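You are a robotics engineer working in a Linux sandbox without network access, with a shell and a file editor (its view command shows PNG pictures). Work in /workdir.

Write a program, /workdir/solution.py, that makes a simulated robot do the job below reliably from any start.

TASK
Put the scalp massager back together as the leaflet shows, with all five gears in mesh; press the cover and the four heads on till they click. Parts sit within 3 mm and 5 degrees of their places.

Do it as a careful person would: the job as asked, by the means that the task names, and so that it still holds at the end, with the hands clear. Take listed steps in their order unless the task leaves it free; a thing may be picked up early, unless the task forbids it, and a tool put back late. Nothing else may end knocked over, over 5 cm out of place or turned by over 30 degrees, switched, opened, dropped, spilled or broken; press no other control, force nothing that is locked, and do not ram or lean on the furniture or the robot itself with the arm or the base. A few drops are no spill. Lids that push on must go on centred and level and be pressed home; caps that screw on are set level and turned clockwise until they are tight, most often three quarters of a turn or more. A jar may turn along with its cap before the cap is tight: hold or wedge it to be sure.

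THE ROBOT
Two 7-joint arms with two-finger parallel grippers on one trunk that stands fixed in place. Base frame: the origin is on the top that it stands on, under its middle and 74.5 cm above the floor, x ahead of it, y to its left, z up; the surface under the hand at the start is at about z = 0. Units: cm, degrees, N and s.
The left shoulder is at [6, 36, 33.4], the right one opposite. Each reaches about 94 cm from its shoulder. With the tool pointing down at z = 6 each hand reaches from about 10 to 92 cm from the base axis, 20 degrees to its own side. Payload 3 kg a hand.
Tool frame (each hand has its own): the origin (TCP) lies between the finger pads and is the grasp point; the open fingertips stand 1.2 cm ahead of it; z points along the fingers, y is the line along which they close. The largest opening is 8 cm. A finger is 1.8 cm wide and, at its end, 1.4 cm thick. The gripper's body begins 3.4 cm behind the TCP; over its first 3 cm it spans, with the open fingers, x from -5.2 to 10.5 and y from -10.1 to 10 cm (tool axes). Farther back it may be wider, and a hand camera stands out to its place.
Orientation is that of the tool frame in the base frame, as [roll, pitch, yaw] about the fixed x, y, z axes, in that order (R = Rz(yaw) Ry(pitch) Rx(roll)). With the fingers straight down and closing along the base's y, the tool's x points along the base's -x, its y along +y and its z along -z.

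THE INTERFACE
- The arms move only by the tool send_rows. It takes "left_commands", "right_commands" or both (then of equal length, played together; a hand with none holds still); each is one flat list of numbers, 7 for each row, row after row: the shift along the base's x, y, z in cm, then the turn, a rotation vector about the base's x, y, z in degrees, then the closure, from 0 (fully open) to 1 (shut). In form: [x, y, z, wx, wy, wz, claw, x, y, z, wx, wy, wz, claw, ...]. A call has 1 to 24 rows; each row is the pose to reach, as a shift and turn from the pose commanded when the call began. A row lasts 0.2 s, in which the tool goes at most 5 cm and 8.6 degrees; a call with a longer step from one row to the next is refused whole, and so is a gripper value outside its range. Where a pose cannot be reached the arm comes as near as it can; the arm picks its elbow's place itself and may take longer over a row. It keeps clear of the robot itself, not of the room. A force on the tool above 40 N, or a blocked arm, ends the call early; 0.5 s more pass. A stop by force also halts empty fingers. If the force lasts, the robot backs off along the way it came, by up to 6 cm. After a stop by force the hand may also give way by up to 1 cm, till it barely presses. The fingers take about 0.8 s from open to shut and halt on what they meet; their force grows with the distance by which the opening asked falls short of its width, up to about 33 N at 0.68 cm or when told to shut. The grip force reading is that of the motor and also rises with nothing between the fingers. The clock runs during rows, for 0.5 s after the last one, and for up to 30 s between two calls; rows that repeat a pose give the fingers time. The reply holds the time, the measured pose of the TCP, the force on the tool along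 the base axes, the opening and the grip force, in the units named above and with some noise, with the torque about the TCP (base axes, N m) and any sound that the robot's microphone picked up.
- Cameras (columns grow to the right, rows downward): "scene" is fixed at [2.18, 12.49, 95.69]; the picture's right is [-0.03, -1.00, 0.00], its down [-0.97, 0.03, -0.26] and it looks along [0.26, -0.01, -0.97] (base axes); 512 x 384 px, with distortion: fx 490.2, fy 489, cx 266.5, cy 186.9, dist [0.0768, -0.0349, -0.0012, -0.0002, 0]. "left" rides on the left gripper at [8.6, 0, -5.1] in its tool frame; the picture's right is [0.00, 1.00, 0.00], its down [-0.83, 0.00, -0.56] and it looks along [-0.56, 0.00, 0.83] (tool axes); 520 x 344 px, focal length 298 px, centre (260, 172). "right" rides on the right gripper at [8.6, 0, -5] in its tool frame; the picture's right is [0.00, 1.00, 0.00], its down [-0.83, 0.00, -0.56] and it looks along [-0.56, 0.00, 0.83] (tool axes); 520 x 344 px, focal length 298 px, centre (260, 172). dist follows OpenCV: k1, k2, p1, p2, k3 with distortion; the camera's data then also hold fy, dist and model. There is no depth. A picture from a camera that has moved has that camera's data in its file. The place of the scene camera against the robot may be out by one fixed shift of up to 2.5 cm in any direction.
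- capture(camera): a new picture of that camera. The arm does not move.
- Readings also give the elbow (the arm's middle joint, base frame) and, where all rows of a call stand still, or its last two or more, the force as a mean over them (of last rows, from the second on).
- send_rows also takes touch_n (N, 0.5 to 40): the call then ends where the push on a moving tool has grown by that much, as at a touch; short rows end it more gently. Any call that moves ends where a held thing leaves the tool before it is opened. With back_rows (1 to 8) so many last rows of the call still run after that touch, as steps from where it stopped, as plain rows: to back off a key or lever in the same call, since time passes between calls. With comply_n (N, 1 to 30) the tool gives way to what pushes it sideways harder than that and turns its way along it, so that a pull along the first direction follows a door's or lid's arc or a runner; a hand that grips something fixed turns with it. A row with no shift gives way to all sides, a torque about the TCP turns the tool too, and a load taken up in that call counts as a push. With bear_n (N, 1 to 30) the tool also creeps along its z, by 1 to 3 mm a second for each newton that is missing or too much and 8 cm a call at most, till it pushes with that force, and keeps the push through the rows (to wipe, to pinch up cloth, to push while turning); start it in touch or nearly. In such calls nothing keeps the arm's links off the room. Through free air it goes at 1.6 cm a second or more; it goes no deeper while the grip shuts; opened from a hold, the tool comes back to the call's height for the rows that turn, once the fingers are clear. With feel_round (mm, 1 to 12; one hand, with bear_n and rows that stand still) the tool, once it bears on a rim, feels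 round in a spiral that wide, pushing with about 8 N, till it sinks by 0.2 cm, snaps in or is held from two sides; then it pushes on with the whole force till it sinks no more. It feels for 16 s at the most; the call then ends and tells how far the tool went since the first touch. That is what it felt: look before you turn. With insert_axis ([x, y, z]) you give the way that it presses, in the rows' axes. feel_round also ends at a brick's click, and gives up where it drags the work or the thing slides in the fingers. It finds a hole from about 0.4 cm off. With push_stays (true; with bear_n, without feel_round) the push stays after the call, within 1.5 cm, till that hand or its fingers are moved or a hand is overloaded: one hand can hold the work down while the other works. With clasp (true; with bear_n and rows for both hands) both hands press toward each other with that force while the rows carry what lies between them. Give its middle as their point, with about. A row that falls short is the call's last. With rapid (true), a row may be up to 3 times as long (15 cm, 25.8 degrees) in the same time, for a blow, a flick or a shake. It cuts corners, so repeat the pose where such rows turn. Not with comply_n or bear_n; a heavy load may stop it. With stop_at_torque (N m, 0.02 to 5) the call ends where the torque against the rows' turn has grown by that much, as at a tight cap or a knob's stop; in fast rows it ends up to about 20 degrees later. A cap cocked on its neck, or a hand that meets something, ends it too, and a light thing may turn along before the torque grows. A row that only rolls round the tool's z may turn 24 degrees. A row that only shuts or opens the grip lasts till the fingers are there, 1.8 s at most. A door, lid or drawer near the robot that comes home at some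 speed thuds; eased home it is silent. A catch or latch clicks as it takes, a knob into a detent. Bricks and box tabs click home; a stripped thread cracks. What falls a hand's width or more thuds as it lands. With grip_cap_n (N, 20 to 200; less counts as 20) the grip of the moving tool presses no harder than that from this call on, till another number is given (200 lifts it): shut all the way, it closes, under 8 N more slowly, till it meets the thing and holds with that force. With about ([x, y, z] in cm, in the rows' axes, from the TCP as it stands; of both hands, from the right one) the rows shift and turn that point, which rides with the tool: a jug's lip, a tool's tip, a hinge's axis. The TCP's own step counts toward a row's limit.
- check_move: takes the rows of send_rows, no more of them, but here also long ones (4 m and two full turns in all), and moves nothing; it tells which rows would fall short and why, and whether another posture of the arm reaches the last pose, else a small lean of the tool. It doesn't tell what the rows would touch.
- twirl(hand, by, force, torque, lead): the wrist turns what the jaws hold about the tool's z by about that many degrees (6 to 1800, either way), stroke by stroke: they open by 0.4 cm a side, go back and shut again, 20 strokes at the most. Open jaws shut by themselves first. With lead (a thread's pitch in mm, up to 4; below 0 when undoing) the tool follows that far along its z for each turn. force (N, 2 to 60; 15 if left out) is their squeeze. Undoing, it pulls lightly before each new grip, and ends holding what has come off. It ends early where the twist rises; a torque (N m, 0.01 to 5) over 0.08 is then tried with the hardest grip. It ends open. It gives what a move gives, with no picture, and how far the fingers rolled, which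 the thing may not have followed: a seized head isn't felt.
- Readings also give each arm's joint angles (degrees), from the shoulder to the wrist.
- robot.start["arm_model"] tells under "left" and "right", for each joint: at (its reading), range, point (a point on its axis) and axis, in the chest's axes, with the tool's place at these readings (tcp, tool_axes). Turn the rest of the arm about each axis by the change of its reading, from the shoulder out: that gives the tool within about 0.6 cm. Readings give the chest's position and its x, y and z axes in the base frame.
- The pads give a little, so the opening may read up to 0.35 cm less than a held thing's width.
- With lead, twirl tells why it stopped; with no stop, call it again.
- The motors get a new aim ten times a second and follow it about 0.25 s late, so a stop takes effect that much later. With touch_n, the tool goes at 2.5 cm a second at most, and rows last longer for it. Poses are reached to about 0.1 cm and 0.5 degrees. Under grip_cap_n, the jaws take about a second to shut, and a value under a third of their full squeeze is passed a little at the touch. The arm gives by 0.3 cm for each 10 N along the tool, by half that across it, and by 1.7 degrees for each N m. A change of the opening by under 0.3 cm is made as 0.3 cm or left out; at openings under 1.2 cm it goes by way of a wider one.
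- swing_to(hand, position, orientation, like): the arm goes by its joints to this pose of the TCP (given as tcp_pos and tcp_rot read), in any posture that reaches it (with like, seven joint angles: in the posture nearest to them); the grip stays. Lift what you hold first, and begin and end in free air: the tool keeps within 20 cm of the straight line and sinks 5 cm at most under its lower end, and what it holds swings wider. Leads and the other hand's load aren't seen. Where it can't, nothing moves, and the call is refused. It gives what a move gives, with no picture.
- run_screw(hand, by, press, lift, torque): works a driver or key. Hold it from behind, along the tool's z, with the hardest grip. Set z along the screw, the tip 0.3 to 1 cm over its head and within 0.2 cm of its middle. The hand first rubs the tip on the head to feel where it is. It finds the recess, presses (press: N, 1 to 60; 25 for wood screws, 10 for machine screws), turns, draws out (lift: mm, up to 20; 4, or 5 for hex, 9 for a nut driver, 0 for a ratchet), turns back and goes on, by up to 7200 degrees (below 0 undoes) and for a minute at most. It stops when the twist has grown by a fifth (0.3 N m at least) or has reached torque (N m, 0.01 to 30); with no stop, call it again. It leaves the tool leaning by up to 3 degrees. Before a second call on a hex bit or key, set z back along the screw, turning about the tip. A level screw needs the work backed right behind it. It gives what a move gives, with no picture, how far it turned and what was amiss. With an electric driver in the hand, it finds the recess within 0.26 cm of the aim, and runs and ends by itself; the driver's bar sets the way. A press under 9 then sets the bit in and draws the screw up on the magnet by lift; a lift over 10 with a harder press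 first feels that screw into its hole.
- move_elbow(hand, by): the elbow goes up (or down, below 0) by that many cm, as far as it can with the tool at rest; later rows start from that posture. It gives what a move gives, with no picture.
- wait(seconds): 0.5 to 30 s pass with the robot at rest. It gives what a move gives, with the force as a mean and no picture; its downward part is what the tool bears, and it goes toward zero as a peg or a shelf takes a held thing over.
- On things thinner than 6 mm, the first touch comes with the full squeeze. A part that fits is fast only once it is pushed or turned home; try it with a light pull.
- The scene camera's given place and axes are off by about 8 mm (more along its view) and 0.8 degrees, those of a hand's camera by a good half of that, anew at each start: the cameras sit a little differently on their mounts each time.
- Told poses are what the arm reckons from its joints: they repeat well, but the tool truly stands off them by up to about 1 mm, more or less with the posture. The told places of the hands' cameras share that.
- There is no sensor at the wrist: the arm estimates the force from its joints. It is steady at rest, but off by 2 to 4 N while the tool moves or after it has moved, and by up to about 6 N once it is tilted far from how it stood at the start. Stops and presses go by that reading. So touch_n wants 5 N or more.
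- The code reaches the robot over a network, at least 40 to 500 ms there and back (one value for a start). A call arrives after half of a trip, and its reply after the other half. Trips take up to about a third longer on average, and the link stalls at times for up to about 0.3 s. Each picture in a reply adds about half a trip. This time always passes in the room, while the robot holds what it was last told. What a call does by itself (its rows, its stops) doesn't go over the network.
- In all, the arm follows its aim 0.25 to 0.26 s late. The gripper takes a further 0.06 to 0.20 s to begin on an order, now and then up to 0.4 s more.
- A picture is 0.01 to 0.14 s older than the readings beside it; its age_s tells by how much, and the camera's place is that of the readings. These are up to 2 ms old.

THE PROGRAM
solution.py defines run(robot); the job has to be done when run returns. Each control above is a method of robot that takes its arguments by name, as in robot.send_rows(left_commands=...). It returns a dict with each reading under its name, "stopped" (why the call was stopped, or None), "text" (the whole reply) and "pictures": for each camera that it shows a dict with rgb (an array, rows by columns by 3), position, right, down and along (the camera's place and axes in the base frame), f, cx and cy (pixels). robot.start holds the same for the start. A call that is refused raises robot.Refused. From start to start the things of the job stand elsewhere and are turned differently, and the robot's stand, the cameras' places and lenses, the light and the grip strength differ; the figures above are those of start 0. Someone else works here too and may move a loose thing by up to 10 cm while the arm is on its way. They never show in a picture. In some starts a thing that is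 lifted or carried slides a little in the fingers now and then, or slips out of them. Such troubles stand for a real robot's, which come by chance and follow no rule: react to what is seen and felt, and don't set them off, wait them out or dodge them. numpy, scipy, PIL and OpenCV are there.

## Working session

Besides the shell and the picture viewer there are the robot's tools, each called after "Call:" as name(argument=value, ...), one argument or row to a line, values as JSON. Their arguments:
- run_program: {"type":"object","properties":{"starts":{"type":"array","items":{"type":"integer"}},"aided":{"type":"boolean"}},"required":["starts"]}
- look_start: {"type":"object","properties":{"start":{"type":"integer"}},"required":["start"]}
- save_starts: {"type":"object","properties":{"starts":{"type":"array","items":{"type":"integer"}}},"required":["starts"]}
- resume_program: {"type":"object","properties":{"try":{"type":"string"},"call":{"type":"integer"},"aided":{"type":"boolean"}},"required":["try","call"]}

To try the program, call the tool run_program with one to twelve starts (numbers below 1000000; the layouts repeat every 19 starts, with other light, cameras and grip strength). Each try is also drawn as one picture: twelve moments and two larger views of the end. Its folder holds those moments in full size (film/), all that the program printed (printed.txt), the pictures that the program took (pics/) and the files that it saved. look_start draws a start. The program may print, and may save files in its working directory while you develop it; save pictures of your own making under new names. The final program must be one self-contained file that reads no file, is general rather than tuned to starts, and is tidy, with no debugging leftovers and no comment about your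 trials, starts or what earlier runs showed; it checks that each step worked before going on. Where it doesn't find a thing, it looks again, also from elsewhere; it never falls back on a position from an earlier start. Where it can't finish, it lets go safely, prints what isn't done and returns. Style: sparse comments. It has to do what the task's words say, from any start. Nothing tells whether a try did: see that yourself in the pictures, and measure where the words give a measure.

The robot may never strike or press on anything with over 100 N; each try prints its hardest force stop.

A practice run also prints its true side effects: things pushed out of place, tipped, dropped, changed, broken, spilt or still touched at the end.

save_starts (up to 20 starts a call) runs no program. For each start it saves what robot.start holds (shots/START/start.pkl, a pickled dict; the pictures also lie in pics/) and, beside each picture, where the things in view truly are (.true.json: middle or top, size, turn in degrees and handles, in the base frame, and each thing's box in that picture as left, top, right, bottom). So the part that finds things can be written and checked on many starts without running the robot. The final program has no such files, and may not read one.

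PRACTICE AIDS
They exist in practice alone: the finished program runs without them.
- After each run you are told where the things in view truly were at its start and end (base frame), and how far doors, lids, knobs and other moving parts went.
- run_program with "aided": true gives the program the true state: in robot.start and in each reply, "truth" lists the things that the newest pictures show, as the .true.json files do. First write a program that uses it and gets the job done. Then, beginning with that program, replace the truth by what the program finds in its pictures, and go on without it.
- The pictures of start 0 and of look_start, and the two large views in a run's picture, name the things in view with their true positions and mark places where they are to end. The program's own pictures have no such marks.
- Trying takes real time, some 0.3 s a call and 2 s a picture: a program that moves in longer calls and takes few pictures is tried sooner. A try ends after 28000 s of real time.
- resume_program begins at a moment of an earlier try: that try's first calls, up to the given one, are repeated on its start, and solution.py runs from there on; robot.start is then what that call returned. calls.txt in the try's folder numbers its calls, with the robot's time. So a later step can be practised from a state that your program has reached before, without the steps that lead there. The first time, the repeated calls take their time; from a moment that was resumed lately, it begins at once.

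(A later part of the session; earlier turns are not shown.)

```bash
            self.set_down()
        return direct

    def empty_the_hand(self):
        if self.hand.kind:
            next((view for view in self.lookouts() if self.bench.find_housing(view)), None)
            self.set_down()
            self.bench.doubted.append(pose(*self.trouble[:2, 3], BOARD))

    def assemble(self):
        bench = self.bench
        known, fruitless, most = False, 0, 0
        while bench.todo and fruitless < 10:
            try:
                if not known:
                    self.empty_the_hand()
                    self.survey()
                known = self.advance()
            except (Setback, self.hand.robot.Refused) as setback:
                print(f"Trying again: {setback}.")
                known, self.trouble = False, self.hand.tool
            fruitless = 0 if len(bench.fitted) > most else fruitless + 1
            most = max(most, len(bench.fitted))

    def finish(self):
        """Lets go, takes a last look and withdraws; gives the steps that are not done."""
        bench = self.bench
        undone = bench.todo
        try:
            self.empty_the_hand()
            self.use(self.hands[0])
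            if not undone:
                undone = bench.unseated(self.circle(bench.housing), [step for step in STEPS if step[0].catch])
            self.hand.travel(upright([24, 10, 34], 0))
        except (Setback, self.hand.robot.Refused) as setback:
            print(f"Stopped: {setback}.")
        return undone


def run(robot):
    job = Job(robot)
    job.clear_the_view()
    job.assemble()
    undone = job.finish()
    print("Not in place: " + ", ".join(kind.name for kind, _ in undone) if undone else "The massager is assembled.")
E
python3 - <<'E'
s=open('/workdir/core.py').read()
s=s.replace("def white_wall(self, frame):","def white_wall(self, frame, blockers):").replace("np.ma.masked_array(white, self.hidden(points))","np.ma.masked_array(white, self.hidden(points, blockers))")
open('/workdir/core.py','w').write(s)
E
./build.sh && python3 -m pyflakes solution.py 2>&1 | head; cat > t14.py <<'E'
import sys,time,os,types
src=open('solution.py').read().replace("open('log.txt', 'w')","sys.stdout"); exec(src)
class R: pass
def fake(side):
    h=Hand.__new__(Hand); h.side=side; h.sign=1 if side=='left' else -1; h.reaches=lambda *a: True; h.aim=upright([30,15,13],0); h.kind=None; return h
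j=Job.__new__(Job); j.hands=[fake('right'),fake('left')]; j.hand=j.hands[0]; j.use=lambda h: setattr(j,'hand',h); b=j.bench=Bench()
b.housing=pose(32,15,BOARD); b.leaflet=pose(51.5,15,BOARD)
b.spots=[np.array([32+x,15+y]) for x,y in ((-6,11.5),(2,12.5),(2,20),(9.5,12.5),(9.5,20),(10.6,-16),(-7,-12.5),(0,-12.5),(-7,-19.5),(0,-19.5))]
def test(name,n,kind,T):
    b.fitted={s:b.seat(*s) for s in STEPS[:n]}; b.loose=[(kind,T)]; t=time.time()
    _print('--',name)
    try: part,g,direct=j.plan(kind,b.seat(*STEPS[n]))
    except Setback as e: _print('   FAIL',round(time.time()-t,1)); return
    h=j.hand; h.kind=kind; h.held=inv(g.tool)@T; b.loose=[]; r=j.rest(g.width+3.5)
    _print('   direct',direct,'rest',r is not None and (r[:2,3].round(),round(tilt_of(r@h.held))),round(time.time()-t,1))
def lying(kind,c,yaw,tilt): return pose(*c,yaw)@pitched(tilt)@pose(z=-kind.height/2)
test('normal gear',1,SHAFT,pose(41.5,35,BOARD)); test('cover',5,TOP,pose(42.6,-1,BOARD,4)); test('head',9,PRONGS,pose(32,2.5,BOARD,20))
test('gear near',4,SHAFT,pose(33,22.2,BOARD)); test('head near',9,PRONGS,pose(32,8.3,BOARD,20)); test('head near2',9,PRONGS,pose(29,7,BOARD,20))
test('cover near',5,TOP,pose(34,4.5,BOARD,4))
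test('gear side',2,SHAFT,lying(SHAFT,(33,28,2.0),40,116)); test('head side',8,PRONGS,lying(PRONGS,(33,0,2.25),40,90)); test('head flip',8,PRONGS,lying(PRONGS,(33,0,2.4),40,180))
test('gear in',2,SHAFT,lying(SHAFT,(29.7,16.2,5.6),-130,116));test('gear in',4,SHAFT,lying(SHAFT,(34.2,12.8,5.6),-135,116))
test('head on',8,PRONGS,lying(PRONGS,(32,11,7.9),-60,90))
for n in range(10):
    b.fitted={s:b.seat(*s) for s in STEPS[:n]}; b.loose=[]; k=STEPS[n][0]; seat=b.seat(*STEPS[n]); h=j.hands[0]
    _print(k.name,[round(b.clearance(upright((b.housing@seat)[:3,3]+k.grasp*UP,j.stance(h,k,seat)+d),k.width+.5,b.obstacles()),2) for d in (0,10,18,30,45)],end=';')
E
python3 t14.py
```

```text
1279 solution.py
python3.13: No module named pyflakes
-- normal gear
   grasp right 33 1 gap 4.33 cost -2.0 w 1.3 yaw 45 lean 0 rel 0
   direct True rest (array([28.,  2.]), 0) 0.0
-- cover
   grasp right 5 1 gap 2.33 cost -1.99 w 1.88 yaw 4 lean 0 rel 0
   direct True rest (array([34., -3.]), 0) 0.0
-- head
   grasp right 5 1 gap 1.21 cost -1.46 w 2.62 yaw 65 lean 0 rel 0
   direct True rest (array([28.,  2.]), 0) 0.1
-- gear near
   grasp right 202 1 gap 1.16 cost -1.06 w 1.3 yaw 90 lean 28 rel 28
   direct False rest (array([28.,  2.]), 0) 2.3
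-- head near
   grasp right 7 1 gap 0.53 cost -0.54 w 2.62 yaw 90 lean 28 rel 28
   direct False rest (array([34., 28.]), 0) 2.1
-- head near2
   grasp right 122 1 gap 1.49 cost -1.03 w 2.62 yaw 80 lean 28 rel 28
   direct False rest (array([34., 28.]), 0) 2.1
-- cover near
   grasp right 1 1 gap 0.11 cost -0.1 w 1.88 yaw 94 lean 0 rel 0
   direct True rest (array([34., -3.]), 0) 0.0
-- gear side
   grasp right 69 1 gap 2.93 cost -1.24 w 1.3 yaw 40 lean 40 rel 76
   direct False rest (array([28.,  2.]), 44) 0.5
-- head side
   grasp right 64 1 gap 1.83 cost -1.13 w 2.62 yaw 220 lean 10 rel 92
   direct False rest (array([34., 29.]), 48) 0.3
-- head flip
   grasp right 709 1 gap 2.41 cost -0.2 w 2.62 yaw 220 lean 40 rel 140
   direct False rest (array([34., 28.]), 114) 2.0
-- gear in
   grasp right 8 1 gap 0.77 cost -0.12 w 0.65 yaw 140 lean 26 rel 90
   direct False rest (array([28.,  0.]), 52) 0.7
-- gear in
   grasp right 6 1 gap 0.73 cost -0.11 w 0.65 yaw 135 lean 26 rel 90
   direct False rest (array([28.,  0.]), 52) 0.9
-- head on
   grasp right 7 1 gap 0.52 cost -0.23 w 2.35 yaw 123 lean 39 rel 52
   direct False rest (array([34., 28.]), 8) 0.4
motor gear [np.float64(0.61), np.float64(0.55), np.float64(0.44), np.float64(0.44), np.float64(0.69)];shaft gear [np.float64(0.13), np.float64(0.06), np.float64(-0.02), np.float64(-0.04), np.float64(-0.11)];shaft gear [np.float64(0.13), np.float64(0.06), np.float64(-0.02), np.float64(-0.04), np.float64(-0.11)];shaft gear [np.float64(0.13), np.float64(0.06), np.float64(-0.02), np.float64(-0.04), np.float64(-0.11)];shaft gear [np.float64(0.13), np.float64(0.06), np.float64(-0.02), np.float64(-0.04), np.float64(-0.11)];cover [np.float64(0.64), np.float64(0.31), np.float64(0.01), np.float64(-0.05), np.float64(-0.0)];head [np.float64(0.73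), np.float64(0.73), np.float64(0.72), np.float64(0.73), np.float64(0.46)];head [np.float64(0.73), np.float64(0.73), np.float64(0.72), np.float64(0.73), np.float64(0.46)];head [np.float64(0.73), np.float64(0.73), np.float64(0.73), np.float64(0.73), np.float64(0.46)];head [np.float64(0.73), np.float64(0.52), np.float64(0.3), np.float64(0.23), np.float64(0.35)];
```

```bash
cd /workdir && ls && wc -l core.py hand.py job.py && cat job.py
```

```text
C0.npy
C2.npy
__pycache__
an.py
build.sh
cal0.npy
cal2.npy
calb0.npy
calb2.npy
core.py
core_old.py
core_v2.py
crop.py
dbg.py
dev.py
ds.py
exp.py
exp2.py
exp3.py
exp4.py
exp5.py
g1.py
g2.py
g3.py
g4.py
geo.py
hand.py
hand_old.py
hand_v2.py
job.py
job_v2.py
l1
l2
lib.py
mont.py
o1.txt
o2.txt
pics
pk.py
runs
sh1.py
shape.py
shots
sol_v1.py
solution.py
start0
t1.py
t10.py
t11.py
t12.py
t13.py
t14.py
t2.py
t3.py
t4.py
t5.py
t6.py
t7.py
t8.py
t9.py
  538 core.py
  110 hand.py
  610 job.py
 1258 total
# ---------------------------------------------------------------- what is where

STEPS = [(MOTOR, 0), *((SHAFT, k) for k in range(4)), (TOP, 0), *((PRONGS, k) for k in range(4))]
LOOKOUTS = [(22, 15, 0), (25, 27, 10), (25, 2, -10), (34, 15, 0)]


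def standing(T):
    return tilt_of(T) < 6 and abs(T[2, 3] - BOARD) < 0.35


def standoff(tool):
    """The pose from which the hand goes in along its fingers."""
    height = TRAVEL + 0.08 * tilt_of(tool @ DOWN)
    return tool @ pose(z=-max((height - tool[2, 3]) / -tool[2, 2], 7))


class Bench:
    """What the robot has seen of the housing, the parts and the leaflet."""

    def __init__(self):
        self.housing = None
        self.leaflet = None
        self.loose = []     # kind and pose of what lies about
        self.fitted = {}    # by step: the pose, in the housing's frame, of what is in place
        self.phase = 0.0    # the yaw at which a shaft gear meshes
        self.spots = []     # places where parts have stood on the board
        self.doubted = []   # places that need a closer look than the first

    @property
    def todo(self):
        return [step for step in STEPS if step not in self.fitted]

    @property
    def covered(self):
        return (TOP, 0) in self.fitted

    @property
    def mark(self):
        return LID if self.covered else OPENING

    def missing(self, kind):
        return sum(k is kind for k, _ in self.todo) - sum(k is kind for k, _ in self.loose)

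    def seat(self, kind, corner):
        place = PITCH * heading(45 + 90 * corner)[:2]
        return {MOTOR: pose(z=FLOOR, yaw=15 - self.phase), SHAFT: pose(*place, FLOOR, self.phase),
                TOP: pose(z=RIM), PRONGS: pose(*place, RIM + 0.65)}[kind]

    def built(self, housing, without=None):
        """The gears and heads that stand in and on the housing."""
        return [(step[0].shape, housing @ seat) for step, seat in self.fitted.items() if step not in (without, (TOP, 0))]

    def known(self, without=None):
        return [(CLOSED if self.covered else WALL, self.housing), *self.built(self.housing),
                *((kind.shape, T) for kind, T in self.loose if T is not without)]

    def obstacles(self, without=None):
        fixed = [SIDES, DECK + (RIM + 0.32) * UP, LID.points] if self.covered else [SIDES, DECK + FLOOR * UP, PINS]
        return np.vstack([apply(self.housing, np.vstack(fixed)), *(apply(T, shape.points) for shape, T in self.known(without)[1:])])

    def clearance(self, tool, width, obstacles, floor=BOARD):
        """How far the hand keeps from the obstacles; below zero if it meets the floor or the leaflet."""
        shape = gripper(round(width, 1))
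        corners = np.vstack([*shape.clouds, WRIST])
        ahead, _, up = apply(inv(self.leaflet), np.vstack([apply(T, corners) for T in (tool, standoff(tool))])).T
        if up.min() + BOARD < floor + 0.15 or (ahead - 0.3 * up)[up < 29].max() > -1:
            return -1.0
        local = apply(inv(tool), obstacles)
        return shape.gap(local[local[:, 2] < 2.7])

    def in_front(self, point):
        return self.leaflet is None or apply(inv(self.leaflet), np.append(point[:2], 0))[0] < 0

    def find_housing(self, view):
        places = view.blobs(BODY, BOARD) + (view.blobs(TOP, BOARD + RIM) if self.covered else [])
        starts = [(pose(*place, BOARD), 0) for place in places if self.in_front(place)]
        before = pose() if self.housing is None else self.housing
        best, found = BODY.match - 0.1 * self.covered, None
        for T, credit in starts + [(before, 0.15)] * (self.housing is not None):
            T, score = view.locate(CLOSED if self.covered else HOUSING, T, 4, 90)
            if score + credit > best:
                best, found = score + credit, T
        log('   find_housing', found is not None and vec(found), round(best, 2))  #DBG
        if found is None:
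            return False
        self.housing = pose(*found[:3, 3], yaw_of(before) + wrap(yaw_of(found) - yaw_of(before), 90))
        self.track_housing(view)
        return True

    def track_housing(self, view, blockers=()):
        T, score = view.locate(self.mark, self.housing, 1.0, 0, [*self.built(self.housing), *blockers])
        log('   housing', vec(T), round(score, 2))  #DBG
        seen = score > (0.35 if self.covered else 0.6)
        if seen:
            self.housing = T
        return seen

    def find_parts(self, view):
        """Adds what stands upright on the board; gives the places and kinds of patches that stay unexplained."""
        blockers, odd = [(HOUSING, self.housing), *self.built(self.housing)], []
        for kind in (MOTOR, SHAFT, TOP, PRONGS):
            places = filter(self.in_front, view.blobs(kind, BOARD)) if self.missing(kind) else []
            finds = [view.locate(kind.shape, pose(*place, BOARD), 1 + 0.3 * kind.radius, kind.period, blockers) for place in places]
            for T, score in sorted(finds, key=lambda find: -find[1]):
                taken = [(self.housing, 6), *((P, 2.4) for _, P in self.loose)]
                if any(norm(T[:2, 3] - P[:2, 3]) < radius for P, radius in taken):
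                    continue
                if score > kind.match and self.missing(kind) and all(distance(T, P) > 1.5 for P in self.doubted):
                    self.loose.append((kind, T))
                    self.spots.append(T[:2, 3])
                else:
                    odd.append((kind, T))
        return odd

    def find_stray(self, views, kind, place):
        span = 1.5 * max(kind.radius, 1.8)
        ticks = [k * span for k in (-2.7, -0.9, 0.9, 2.7) if abs(k) * span < 9]
        tiles = []
        for point in box(ticks, ticks, [0]) + apply(inv(self.housing), place) * [1, 1, 0]:
            out = np.abs(point).max()
            heights = [RIM + 0.3 * kind.radius + 1.3 * self.covered] * bool(out - span < 4) + [1.4] * bool(out + span > 6.5)
            tiles += [(apply(self.housing, point + z * UP), span) for z in heights]
        T = find_stray(views, kind, tiles, self.known())
        if T is None or not self.in_front(T[:3, 3]):
            return False
        if standing(T):
            T, _ = refine(views, kind.shape, pose(*T[:2, 3], BOARD, yaw_of(T)), LEVEL, self.known())
        self.loose.append((kind, T))
        return True

    def sits(self, view, step):
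        """Checks by sight that a part is in its place, and notes how it is turned."""
        kind, seat = step[0], self.seat(*step)
        blockers = self.built(self.housing, step) + ([] if kind.catch else [(WALL, self.housing)])
        T, _ = view.locate(kind.shape, self.housing @ seat, 0.6, kind.period, blockers)
        T, score = refine([view], kind.shape, T, (0.5, 0.5, 0.3, 3, 3, 10), blockers)
        off = inv(self.housing @ seat) @ T
        log('   inspect', vec(off), round(score, 2), kind.name, step[1])  #DBG
        if score < max(kind.match, 0.3) or norm(off[:3, 3]) > 0.4 or tilt_of(off) > 5:
            return False
        turn = wrap(yaw_of(off), kind.period)
        self.fitted[step] = seat @ pose(yaw=turn)
        self.phase += {MOTOR: -turn, SHAFT: turn}.get(kind, 0)
        return not kind.catch or abs(turn) < 5

    def unseated(self, views, steps):
        """Those of the parts that no view shows in their places."""
        for view in views:
            self.track_housing(view)
            steps = [step for step in steps if not self.sits(view, step)]
            if not steps:
                break
        return steps


# ---------------------------------------------------------------- the job

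@dataclass
class Grasp:
    tool: np.ndarray
    width: float
    cost: float
    opening: float = 0


def any_grasps(kind, part):
    """Ways to take a part however it lies; cheaper where it can be stood up afterwards."""
    spins = [pose(yaw=a) for a in range(0, 360, 10)]
    ways = [(pose(z=z) @ pitched(a) @ pose(z=back) @ DOWN, width, 0.2 * rank + 0.3 * back)
            for rank, (z, width) in enumerate(kind.holds) for a in range(-180, 180, 8) for back in (0, 0.4, 0.8)]
    if not kind.catch:
        by_faces = [np.array([[0, 0, -1, 2.05], [-k, 0, 0, 0], [0, k, 0, 0.33], [0, 0, 0, 1]]) for k in (1, -1)]
        ways += [(T, 0.65, 0.6) for T in by_faces]
    for (T, width, cost), spin in product(ways, spins):
        tool = part @ spin @ T
        if tool[2, 2] < -0.7 and abs(tool[2, 1]) < 0.45 and gripper(round(width + 0.3, 1)).gap(apply(inv(T), kind.shape.points)) > 0.05:
            yield Grasp(tool, width, cost + 0.01 * tilt_of(tool @ DOWN) + 0.02 * max(0, tilt_of(T @ DOWN) - 70))


class Job:
    def __init__(self, robot):
        self.hands = [Hand(robot, "right"), Hand(robot, "left")]
        self.hand = self.hands[0]
        self.bench = Bench()
        self.trouble = None     # where the hand was at the last setback

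    # ---- arms

    def clear_the_view(self):
        for hand in self.hands[::-1]:
            hand.rise(36)
            hand.move(upright([32, 58 if hand.side == "left" else 15, 36], 0))

    def use(self, hand):
        """Parks the other hand."""
        if hand is self.hand:
            return
        self.hand.rise(TRAVEL)
        gate = upright([40, 36, 30], 0)
        if hand.side == "left":
            self.hand.go(upright([28, 0, 28], 0))
            self.hand.go(upright([32, -25, 35], 0))
            self.hand = hand
            hand.go(gate)
        else:
            self.hand.go(gate)
            self.hand.go(upright([32, 58, 35], 0))
            self.hand = hand

    # ---- looking

    def lookouts(self):
        hand = self.hand
        for x, y, yaw in LOOKOUTS:
            goal = upright([x, y, 28], yaw)
            hand.rise(TRAVEL)
            if hand.reaches(goal) and hand.move(goal):
                view = hand.look()
                if hand.kind:
                    view.blockers.append((hand.kind.shape, view.tool @ hand.held))
                yield view

    def circle(self, place):
        """Up to three steep views of a place from different sides."""
        hand, count = self.hand, 0
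        hand.closure = 0.0
        for yaw in (-25, 90, 205, 150, 30, 60, 0):
            goal = upright([*place[:2, 3], 17], -hand.sign * yaw, 18)
            hand.rise(TRAVEL + 1)
            if count < 3 and self.bench.clearance(goal, 8, np.zeros((0, 3))) > 0 and hand.reaches(goal) and hand.move(goal):
                count += 1
                yield hand.look()

    def calibrate(self):
        hand, bench, views = self.hand, self.bench, []
        for yaw, aside in ((0, 3), (0, -3), (70, 0), (140, 0)):
            yaw *= -hand.sign
            hand.travel(upright([*(bench.housing[:2, 3] + aside * heading(yaw + 90)[:2]), TRAVEL], yaw))
            view = hand.look()
            view.blockers += bench.built(bench.housing) + [(kind.shape, T) for kind, T in bench.loose]
            T = view.search(bench.mark, [pose(z=z) @ bench.housing for z in np.arange(-1.6, 1.7, 0.2)], 2)
            for _ in range(2):
                T, score = refine([view], bench.mark, T, (1, 1, 0.5, 0.5, 0.5, 10))
            if score < (0.4 if bench.covered else 0.6):
                raise Setback("the housing is not where it was")
            views.append((view, T))
        correction, housing, error = calibrate(views, bench.mark, pose(*T[:2, 3], BOARD, yaw_of(T)))
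        log('cal', hand.side, vec(correction), vec(housing), round(error, 2))  #DBG
        if error > 0.5 or norm(correction[:3, 3]) > 2:
            raise Setback("the views of the housing do not agree")
        hand.correction, bench.housing = correction, housing

    def survey(self):
        """Finds the housing and the loose parts, and checks the gears that are in."""
        bench = self.bench
        self.use(self.hands[0])
        hand, found, odd = self.hand, False, []
        hand.closure, bench.loose = 0.0, []
        for view in self.lookouts():
            found = found or bench.find_housing(view)
            if not found:
                continue
            if hand.correction is None:
                self.calibrate()
                view.correct(hand.correction)
            if bench.leaflet is None:
                bench.leaflet = view.white_wall(bench.housing, [(HOUSING, bench.housing)])
            odd += bench.find_parts(view)
            log('survey', vec(bench.housing), 'leaflet', vec(bench.leaflet), [(k.name[0], *T[:2, 3].round(1).tolist()) for k, T in bench.loose])  #DBG
            if not any(bench.missing(kind) for kind, _ in STEPS):
                break
        if not found:
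            raise Setback("no housing is to be seen")
        views = []
        if bench.missing(bench.todo[0][0]) or (bench.fitted and not bench.covered):
            views = list(self.circle(bench.housing))
            if not bench.covered:
                self.check_gears(views)
        self.search(bench.todo[0][0], views, odd)

    def check_gears(self, views):
        """Takes gears that have left their pins off the record and notes any that has fallen onto one."""
        bench = self.bench
        were_in = list(bench.fitted)
        out = bench.unseated(views, were_in + [step for step in bench.todo if bench.missing(step[0]) and not step[0].catch])
        return [bench.fitted.pop(step) for step in out if step in were_in]

    def search(self, kind, views, odd):
        """Looks closely for parts that have fallen over or lie in, on or behind the housing."""
        bench = self.bench
        for view in views:
            odd += bench.find_parts(view)
        last = bench.housing if self.trouble is None else self.trouble
        places = [bench.housing]
        for T in [last, *(T for k, T in odd if k is kind)]:
            if all(norm(T[:2, 3] - P[:2, 3]) > 8 for P in places):
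                places.append(T)
        for place in sorted(places, key=lambda T: norm(T[:2, 3] - last[:2, 3]))[:4]:
            if bench.missing(kind):
                close = views if place is bench.housing else list(self.circle(place))
                while len(close) > 1 and bench.missing(kind) and bench.find_stray(close, kind, place[:3, 3]):
                    pass

    def sight_held(self, view):
        """Follows the part in the fingers: it may have turned, sunk or tilted."""
        hand = self.hand
        kind, before = hand.kind, view.tool @ hand.held
        turns = np.arange(-kind.period / 2, kind.period / 2, 5)
        best = -1.0
        for depths, slack, doubt in (([0], LEVEL, 0), ([-0.15, -0.4, -0.7], (0.5, 0.5, 0.5, 0, 0, 10), 0.05), ([0, -0.3], FREE, 0.12)):
< truncated 89 characters >n depths], 0.5)
            for _ in range(2):
                T, score = refine([view], kind.shape, T, slack)
            if score - doubt > best:
                best, found = score - doubt, T
        log('   held', vec(DOWN @ inv(view.tool) @ found), round(best, 2), 'w', hand.width)  #DBG
        if best < 0.8 * kind.match:
            raise Setback(f"the {kind.name} is not seen to sit well in the fingers")
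        hand.held = inv(view.tool) @ found

    # ---- taking a part

    def stance(self, hand, kind, seat):
        """The tool's yaw at the seat: the fingers close across the line to the middle."""
        across = 0 if kind is TOP else 135 if kind is MOTOR else -hand.sign * np.degrees(np.arctan2(seat[1, 3], seat[0, 3])) % 180
        return yaw_of(self.bench.housing) - hand.sign * across

    def direct_grasps(self, hand, kind, part, seat):
        """Ways to take a standing part so that it can be fitted at once."""
        stance = self.stance(hand, kind, seat)
        ideal = stance + yaw_of(part) - yaw_of(self.bench.housing @ seat)
        for turn in np.arange(0, 360, 7.5):
            tool = upright(part[:3, 3] + kind.grasp * UP, ideal + turn)
            mismatch = abs(wrap(turn, kind.period))
            if mismatch < 16:
                yield Grasp(tool, kind.width, mismatch * (0.3 if kind is TOP else 0.05) + 0.002 * abs(hand.yaw(tool) - stance))

    def choose(self, hand, grasps, part, floor):
        """The best grasp that is clear and within the hand's reach, or None."""
        obstacles, clear = self.bench.obstacles(part), []
        for grasp in grasps:
            gap = self.bench.clearance(grasp.tool, grasp.width + 0.7, obstacles, floor) if hand.turns_to(grasp.tool) else 0
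            if gap > 0.08:
                grasp.opening = grasp.width + np.clip(2 * gap - 0.3, 0.7, 2)
                clear.append((grasp.cost - 2 * min(gap, 0.5) - 0.5 * min(gap, 2), gap, grasp))
        tried = []
        for cost, gap, grasp in sorted(clear, key=lambda choice: choice[0]):
            tool = grasp.tool
            if len(tried) < 20 and all(norm(turn_of(tool @ inv(T))) > 12 for T in tried):
                tried.append(tool)
                self.use(hand)
                outward = unit((tool[:3, 3] - [6, 36 * hand.sign, 0]) * [1, 1, 0])
                if hand.reaches(standoff(tool), *(pose(*k * outward) @ tool for k in (-0.7, 0.7))):
                    log('   grasp', hand.side, len(clear), len(tried), 'gap', round(gap, 2), 'cost', round(cost, 2), 'w', grasp.width, 'yaw', round(hand.yaw(tool)), 'lean', round(tilt_of(tool @ DOWN)), 'rel', round(tilt_of(inv(part) @ tool @ DOWN)))  #DBG
                    return grasp
        return None

    def plan(self, kind, seat):
        """A part, a grasp, and whether the part can go from there straight to its seat."""
        bench = self.bench
        parts = [T for k, T in bench.loose if k is kind]
        for part in sorted(parts, key=lambda T: (standing(T), distance(T, bench.housing))):
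            floor = min(BOARD, apply(part, kind.shape.points)[:, 2].min() + 0.2)
            for direct, hand in product([True, False] if standing(part) else [False], self.hands):
                grasps = self.direct_grasps(hand, kind, part, seat) if direct else any_grasps(kind, part)
                grasp = self.choose(hand, grasps, part, floor)
                if grasp:
                    return part, grasp, direct
        raise Setback(f"neither hand can get at a {kind.name}" if parts else f"no {kind.name} is to be seen")

    def fetch(self, kind, part, grasp, direct):
        hand, bench = self.hand, self.bench
        if hand.correction is None:
            self.calibrate()
        log(kind.name, hand.side, vec(part), direct)  #DBG
        tool, blockers = grasp.tool, bench.known(part)
        bench.loose = [(k, T) for k, T in bench.loose if T is not part]
        bench.doubted.append(part)
        hand.closure = 1 - grasp.opening / 8
        hand.travel(standoff(tool))
        slack = LEVEL if standing(part) else (0.1, 0.1, 0.1, 2, 2, 10)
        for span, back in ((1.0, 2.6), (0.5, 0)):
            view = hand.look()
            found, score = view.locate(kind.shape, part, span, kind.period, blockers, slack)
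            log('   found', vec(found), round(score, 2), 'moved', vec(inv(part) @ found))  #DBG
            if score < kind.match:
                raise Setback(f"the {kind.name} is not where it was")
            tool = swing(part[:3, 2], found[:3, 2], found[:3, 3]) @ pose(*(found - part)[:3, 3]) @ tool
            part = found
            lag = np.zeros(3) if back else (hand.aim - view.tool)[:3, 3]
            if not hand.move(pose(*lag) @ tool @ pose(z=-back), 0.5, touch_n=8) and (direct or back):
                raise Setback(f"the fingers met something on their way to the {kind.name}")
        before = hand.tool
        hand.grip(0)
        if not grasp.width - (0.37 if direct else 0.8) < hand.width < grasp.width + (0.15 if direct else 0.5) or hand.width < 0.3:
            hand.grip(grasp.opening)
            hand.move(standoff(hand.aim))
            raise Setback(f"the fingers did not close on the {kind.name}")
        bench.doubted.pop()
        offset = inv(before) @ part
        hand.kind = kind
        hand.held = DOWN @ pose(-offset[0, 3], 0, -offset[2, 3], yaw_of(DOWN @ offset)) if direct else offset
        if direct:
            self.sight_held(hand.look())

    # ---- putting it aside

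    def free_spots(self, kind):
        bench = self.bench
        spots = np.array(bench.spots)
        spots = np.unique(((spots[:, None] + spots) / 2).reshape(-1, 2).round(), axis=0)
        away = norm(spots - bench.housing[:2, 3], axis=1) - kind.radius
        room = np.min([norm(spots - T[:2, 3], axis=1) - k.radius for k, T in [(BODY, bench.housing), *bench.loose]], axis=0)
        merit = np.minimum(room - kind.radius, 5) - 0.3 * np.abs(away - 12) - 2 * np.maximum(10.5 - away, 0)
        best = []
        for spot in spots[np.argsort(-merit)]:
            if len(best) < 3 and all(norm(spot - other) > 3 for other in best):
                best.append(spot)
        return best

    def rest(self, opening):
        """A tool pose that has the held part on a free spot, as upright as the hand allows."""
        hand, bench = self.hand, self.bench
        obstacles, spots = bench.obstacles(), self.free_spots(hand.kind)
        righting = turn_of(swing((DOWN @ hand.held)[:3, 2], UP))
        yaws = sorted(-hand.sign * np.arange(0, 211, 30), key=lambda yaw: abs(yaw - hand.yaw(hand.aim)))
        leans = np.arange(min(norm(righting), 44), -1e-6, -6)
        for lean, spot, yaw in product(leans, spots, yaws):
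            tool = pose(yaw=yaw) @ rigid([0, 0, 0], lean * righting / (norm(righting) + 1e-9)) @ DOWN
            points = apply(tool @ hand.held, hand.kind.shape.points)
            tool = pose(*(spot - points.mean(0)[:2]), BOARD + 0.05 - points[:, 2].min()) @ tool
            for T in (tool, pose(z=0.5) @ tool):
                if bench.clearance(T, opening, obstacles) > 0.3:
                    if hand.reaches(standoff(T), T):
                        return T
                    break
        return None

    def set_down(self):
        hand = self.hand
        hand.move(standoff(hand.aim) if hand.aim[2, 3] < TRAVEL - 1 else hand.aim, 1.0)
        try:
            self.sight_held(hand.look())
        except Setback:
            pass    # the last known hold will do: the descent ends at a touch
        opening = hand.width + (3.5 if tilt_of(DOWN @ hand.held) > 45 else 1)
        tool = self.rest(opening)
        if tool is None:
            raise Setback(f"there is no room to put the {hand.kind.name} down")
        log('   set down', vec(tool @ hand.held), 'tilt', round(tilt_of(tool @ hand.held)), 'lean', round(tilt_of(tool @ DOWN)))  #DBG
        hand.travel(standoff(tool))
        hand.go(tool @ pose(z=-2), 1.5)
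        hand.move(tool, 0.3, touch_n=6)
        self.trouble = hand.tool
        hand.grip(opening)
        hand.move(standoff(hand.aim), 1.0)

    # ---- fitting it

    def over_seat(self, seat, height):
        """The tool's pose that has the held part that high over the seat."""
        hand = self.hand
        target = pose(z=height) @ self.bench.housing @ seat
        stance = self.stance(hand, hand.kind, seat)
        off = stance + np.clip(hand.yaw(hand.aim) - stance, -3, 3) - yaw_of(target @ inv(hand.held) @ DOWN)
        return target @ pose(yaw=off - wrap(off, hand.kind.period)) @ inv(hand.held)

    def misaim(self, seat, height):
        """Looks at the held part and the housing; gives the tool's pose and the pose that it should have."""
        hand = self.hand
        view = hand.look()
        self.sight_held(view)
        if not self.bench.track_housing(view, [(hand.kind.shape, view.tool @ hand.held)]):
            raise Setback("the housing is not where it was")
        return view.tool, self.over_seat(seat, height)

    def hover(self, seat, height, tolerance):
        """Lines the held part up over its seat by sight; gives the tool's true pose there."""
        hand = self.hand
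        lag = np.zeros(3)
        for _ in range(4):
            hand.go(pose(*lag) @ self.over_seat(seat, height), 2.5)
            tool, goal = self.misaim(seat, height)
            gap = self.bench.clearance(self.over_seat(seat, 0), hand.width + 0.6, self.bench.obstacles())
            log('   hover', round(height, 1), 'off', vec(pose(*-goal[:3, 3]) @ tool @ inv(goal) @ pose(*goal[:3, 3])), 'gap', round(gap, 2))  #DBG
            if gap < -0.3 or tilt_of(goal @ DOWN) > 12:
                raise Setback(f"the {hand.kind.name} has turned too far in the fingers")
            if distance(goal, tool) < tolerance and norm(turn_of(goal @ inv(tool))) < 8 * tolerance:
                return tool
            lag = (hand.aim - tool)[:3, 3]
        raise Setback(f"the {hand.kind.name} could not be lined up")

    def wiggle(self, radius):
        """Circles under a light push, so that a part that stands on an edge finds its way."""
        hand = self.hand
        twist = 0 if hand.kind is PRONGS else 1.5 if hand.kind is TOP else 6
        hand.send([pose(*radius * np.sin(np.pi * t) * heading(900 * t)[:2], -0.3) @ hand.aim @ pose(yaw=twist * np.sin(4 * np.pi * t))
                   for t in np.linspace(0, 1, 22)], pushing=True)

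    def lower(self, kind, seat):
        """Brings the held part down over its pin or pegs, as far as it goes without force."""
        hand = self.hand
        tool = self.hover(seat, kind.entry + 0.4, 0.25)
        goal = self.over_seat(seat, 0)
        home = hand.tool[2, 3] + goal[2, 3] - tool[2, 3]
        hand.go(pose(*(hand.aim - tool)[:3, 3]) @ pose(z=kind.entry + 0.2) @ goal, 0.5)
        for radius in (0.12, 0.2, 0.3, 0):
            hand.move(pose(z=home - 0.4 - hand.aim[2, 3]) @ hand.aim, 0.15, touch_n=6, pushing=True)
            log('   down', round(hand.tool[2, 3] - home, 2))  #DBG
            if hand.snapped or hand.tool[2, 3] - home < kind.catch + 0.22:
                return
            if radius:
                self.wiggle(radius)
        raise Setback(f"the {kind.name} does not go down")

    def press(self):
        hand = self.hand
        rest = hand.force
        for _ in range(25):
            push = hand.force - rest
            if hand.snapped or push[2] > 33:
                break
            hand.send([pose(*np.clip(0.01 * push[:2], -0.06, 0.06), -0.16) @ hand.aim] * 3, pushing=True)
        log('   press', push.round(1), hand.snapped, hand.tool[:3, 3].round(2))  #DBG
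        if not hand.snapped:
            raise Setback(f"the {hand.kind.name} did not click")
        if push[2] < 30:
            hand.send([pose(z=-0.15) @ hand.aim] * 3, pushing=True)

    def insert(self, step):
        hand, bench = self.hand, self.bench
        kind, seat = step[0], bench.seat(*step)
        hand.snapped = False
        hand.rise(self.over_seat(seat, kind.height + 2)[2, 3])
        self.hover(seat, kind.height + 2, 0.6)
        self.lower(kind, seat)
        if kind.catch:
            self.press()
            bench.fitted[step] = seat
        hand.kind = None
        hand.move(pose(*(hand.tool - hand.aim)[:3, 3]) @ hand.aim, pushing=True)
        hand.grip(kind.width + 0.6)
        hand.rise(TRAVEL)
        view = hand.look()
        if not bench.track_housing(view, [] if kind.catch else [(kind.shape, bench.housing @ seat)]):
            raise Setback("the housing is not where it was")
        if not bench.sits(view, step) and not kind.catch:
            raise Setback(f"the {kind.name} does not sit on its pin")

    # ---- the whole

    def advance(self):
        """Fits the next part, or only puts it where it can be taken well; tells which."""
        bench = self.bench
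        step = bench.todo[0]
        kind = step[0]
        if kind is TOP:
            self.use(self.hands[0])
            if not bench.missing(TOP) and self.check_gears(self.circle(bench.housing)):
                raise Setback("a gear has left its pin")
        part, grasp, direct = self.plan(kind, bench.seat(*step))
        self.fetch(kind, part, grasp, direct)
        if direct:
            self.insert(step)
        else:
            self.set_down()
        return direct

    def empty_the_hand(self):
        if self.hand.kind:
            next((view for view in self.lookouts() if self.bench.find_housing(view)), None)
            self.set_down()
            self.bench.doubted.append(pose(*self.trouble[:2, 3], BOARD))

    def assemble(self):
        bench = self.bench
        known, fruitless, most = False, 0, 0
        while bench.todo and fruitless < 10:
            try:
                if not known:
                    self.empty_the_hand()
                    self.survey()
                known = self.advance()
            except (Setback, self.hand.robot.Refused) as setback:
                print(f"Trying again: {setback}.")
                known, self.trouble = False, self.hand.tool
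            fruitless = 0 if len(bench.fitted) > most else fruitless + 1
            most = max(most, len(bench.fitted))

    def finish(self):
        """Lets go, takes a last look and withdraws; gives the steps that are not done."""
        bench = self.bench
        undone = bench.todo
        try:
            self.empty_the_hand()
            self.use(self.hands[0])
            if not undone:
                undone = bench.unseated(self.circle(bench.housing), [step for step in STEPS if step[0].catch])
            self.hand.travel(upright([24, 10, 34], 0))
        except (Setback, self.hand.robot.Refused) as setback:
            print(f"Stopped: {setback}.")
        return undone


def run(robot):
    job = Job(robot)
    job.clear_the_view()
    job.assemble()
    undone = job.finish()
    print("Not in place: " + ", ".join(kind.name for kind, _ in undone) if undone else "The massager is assembled.")
```

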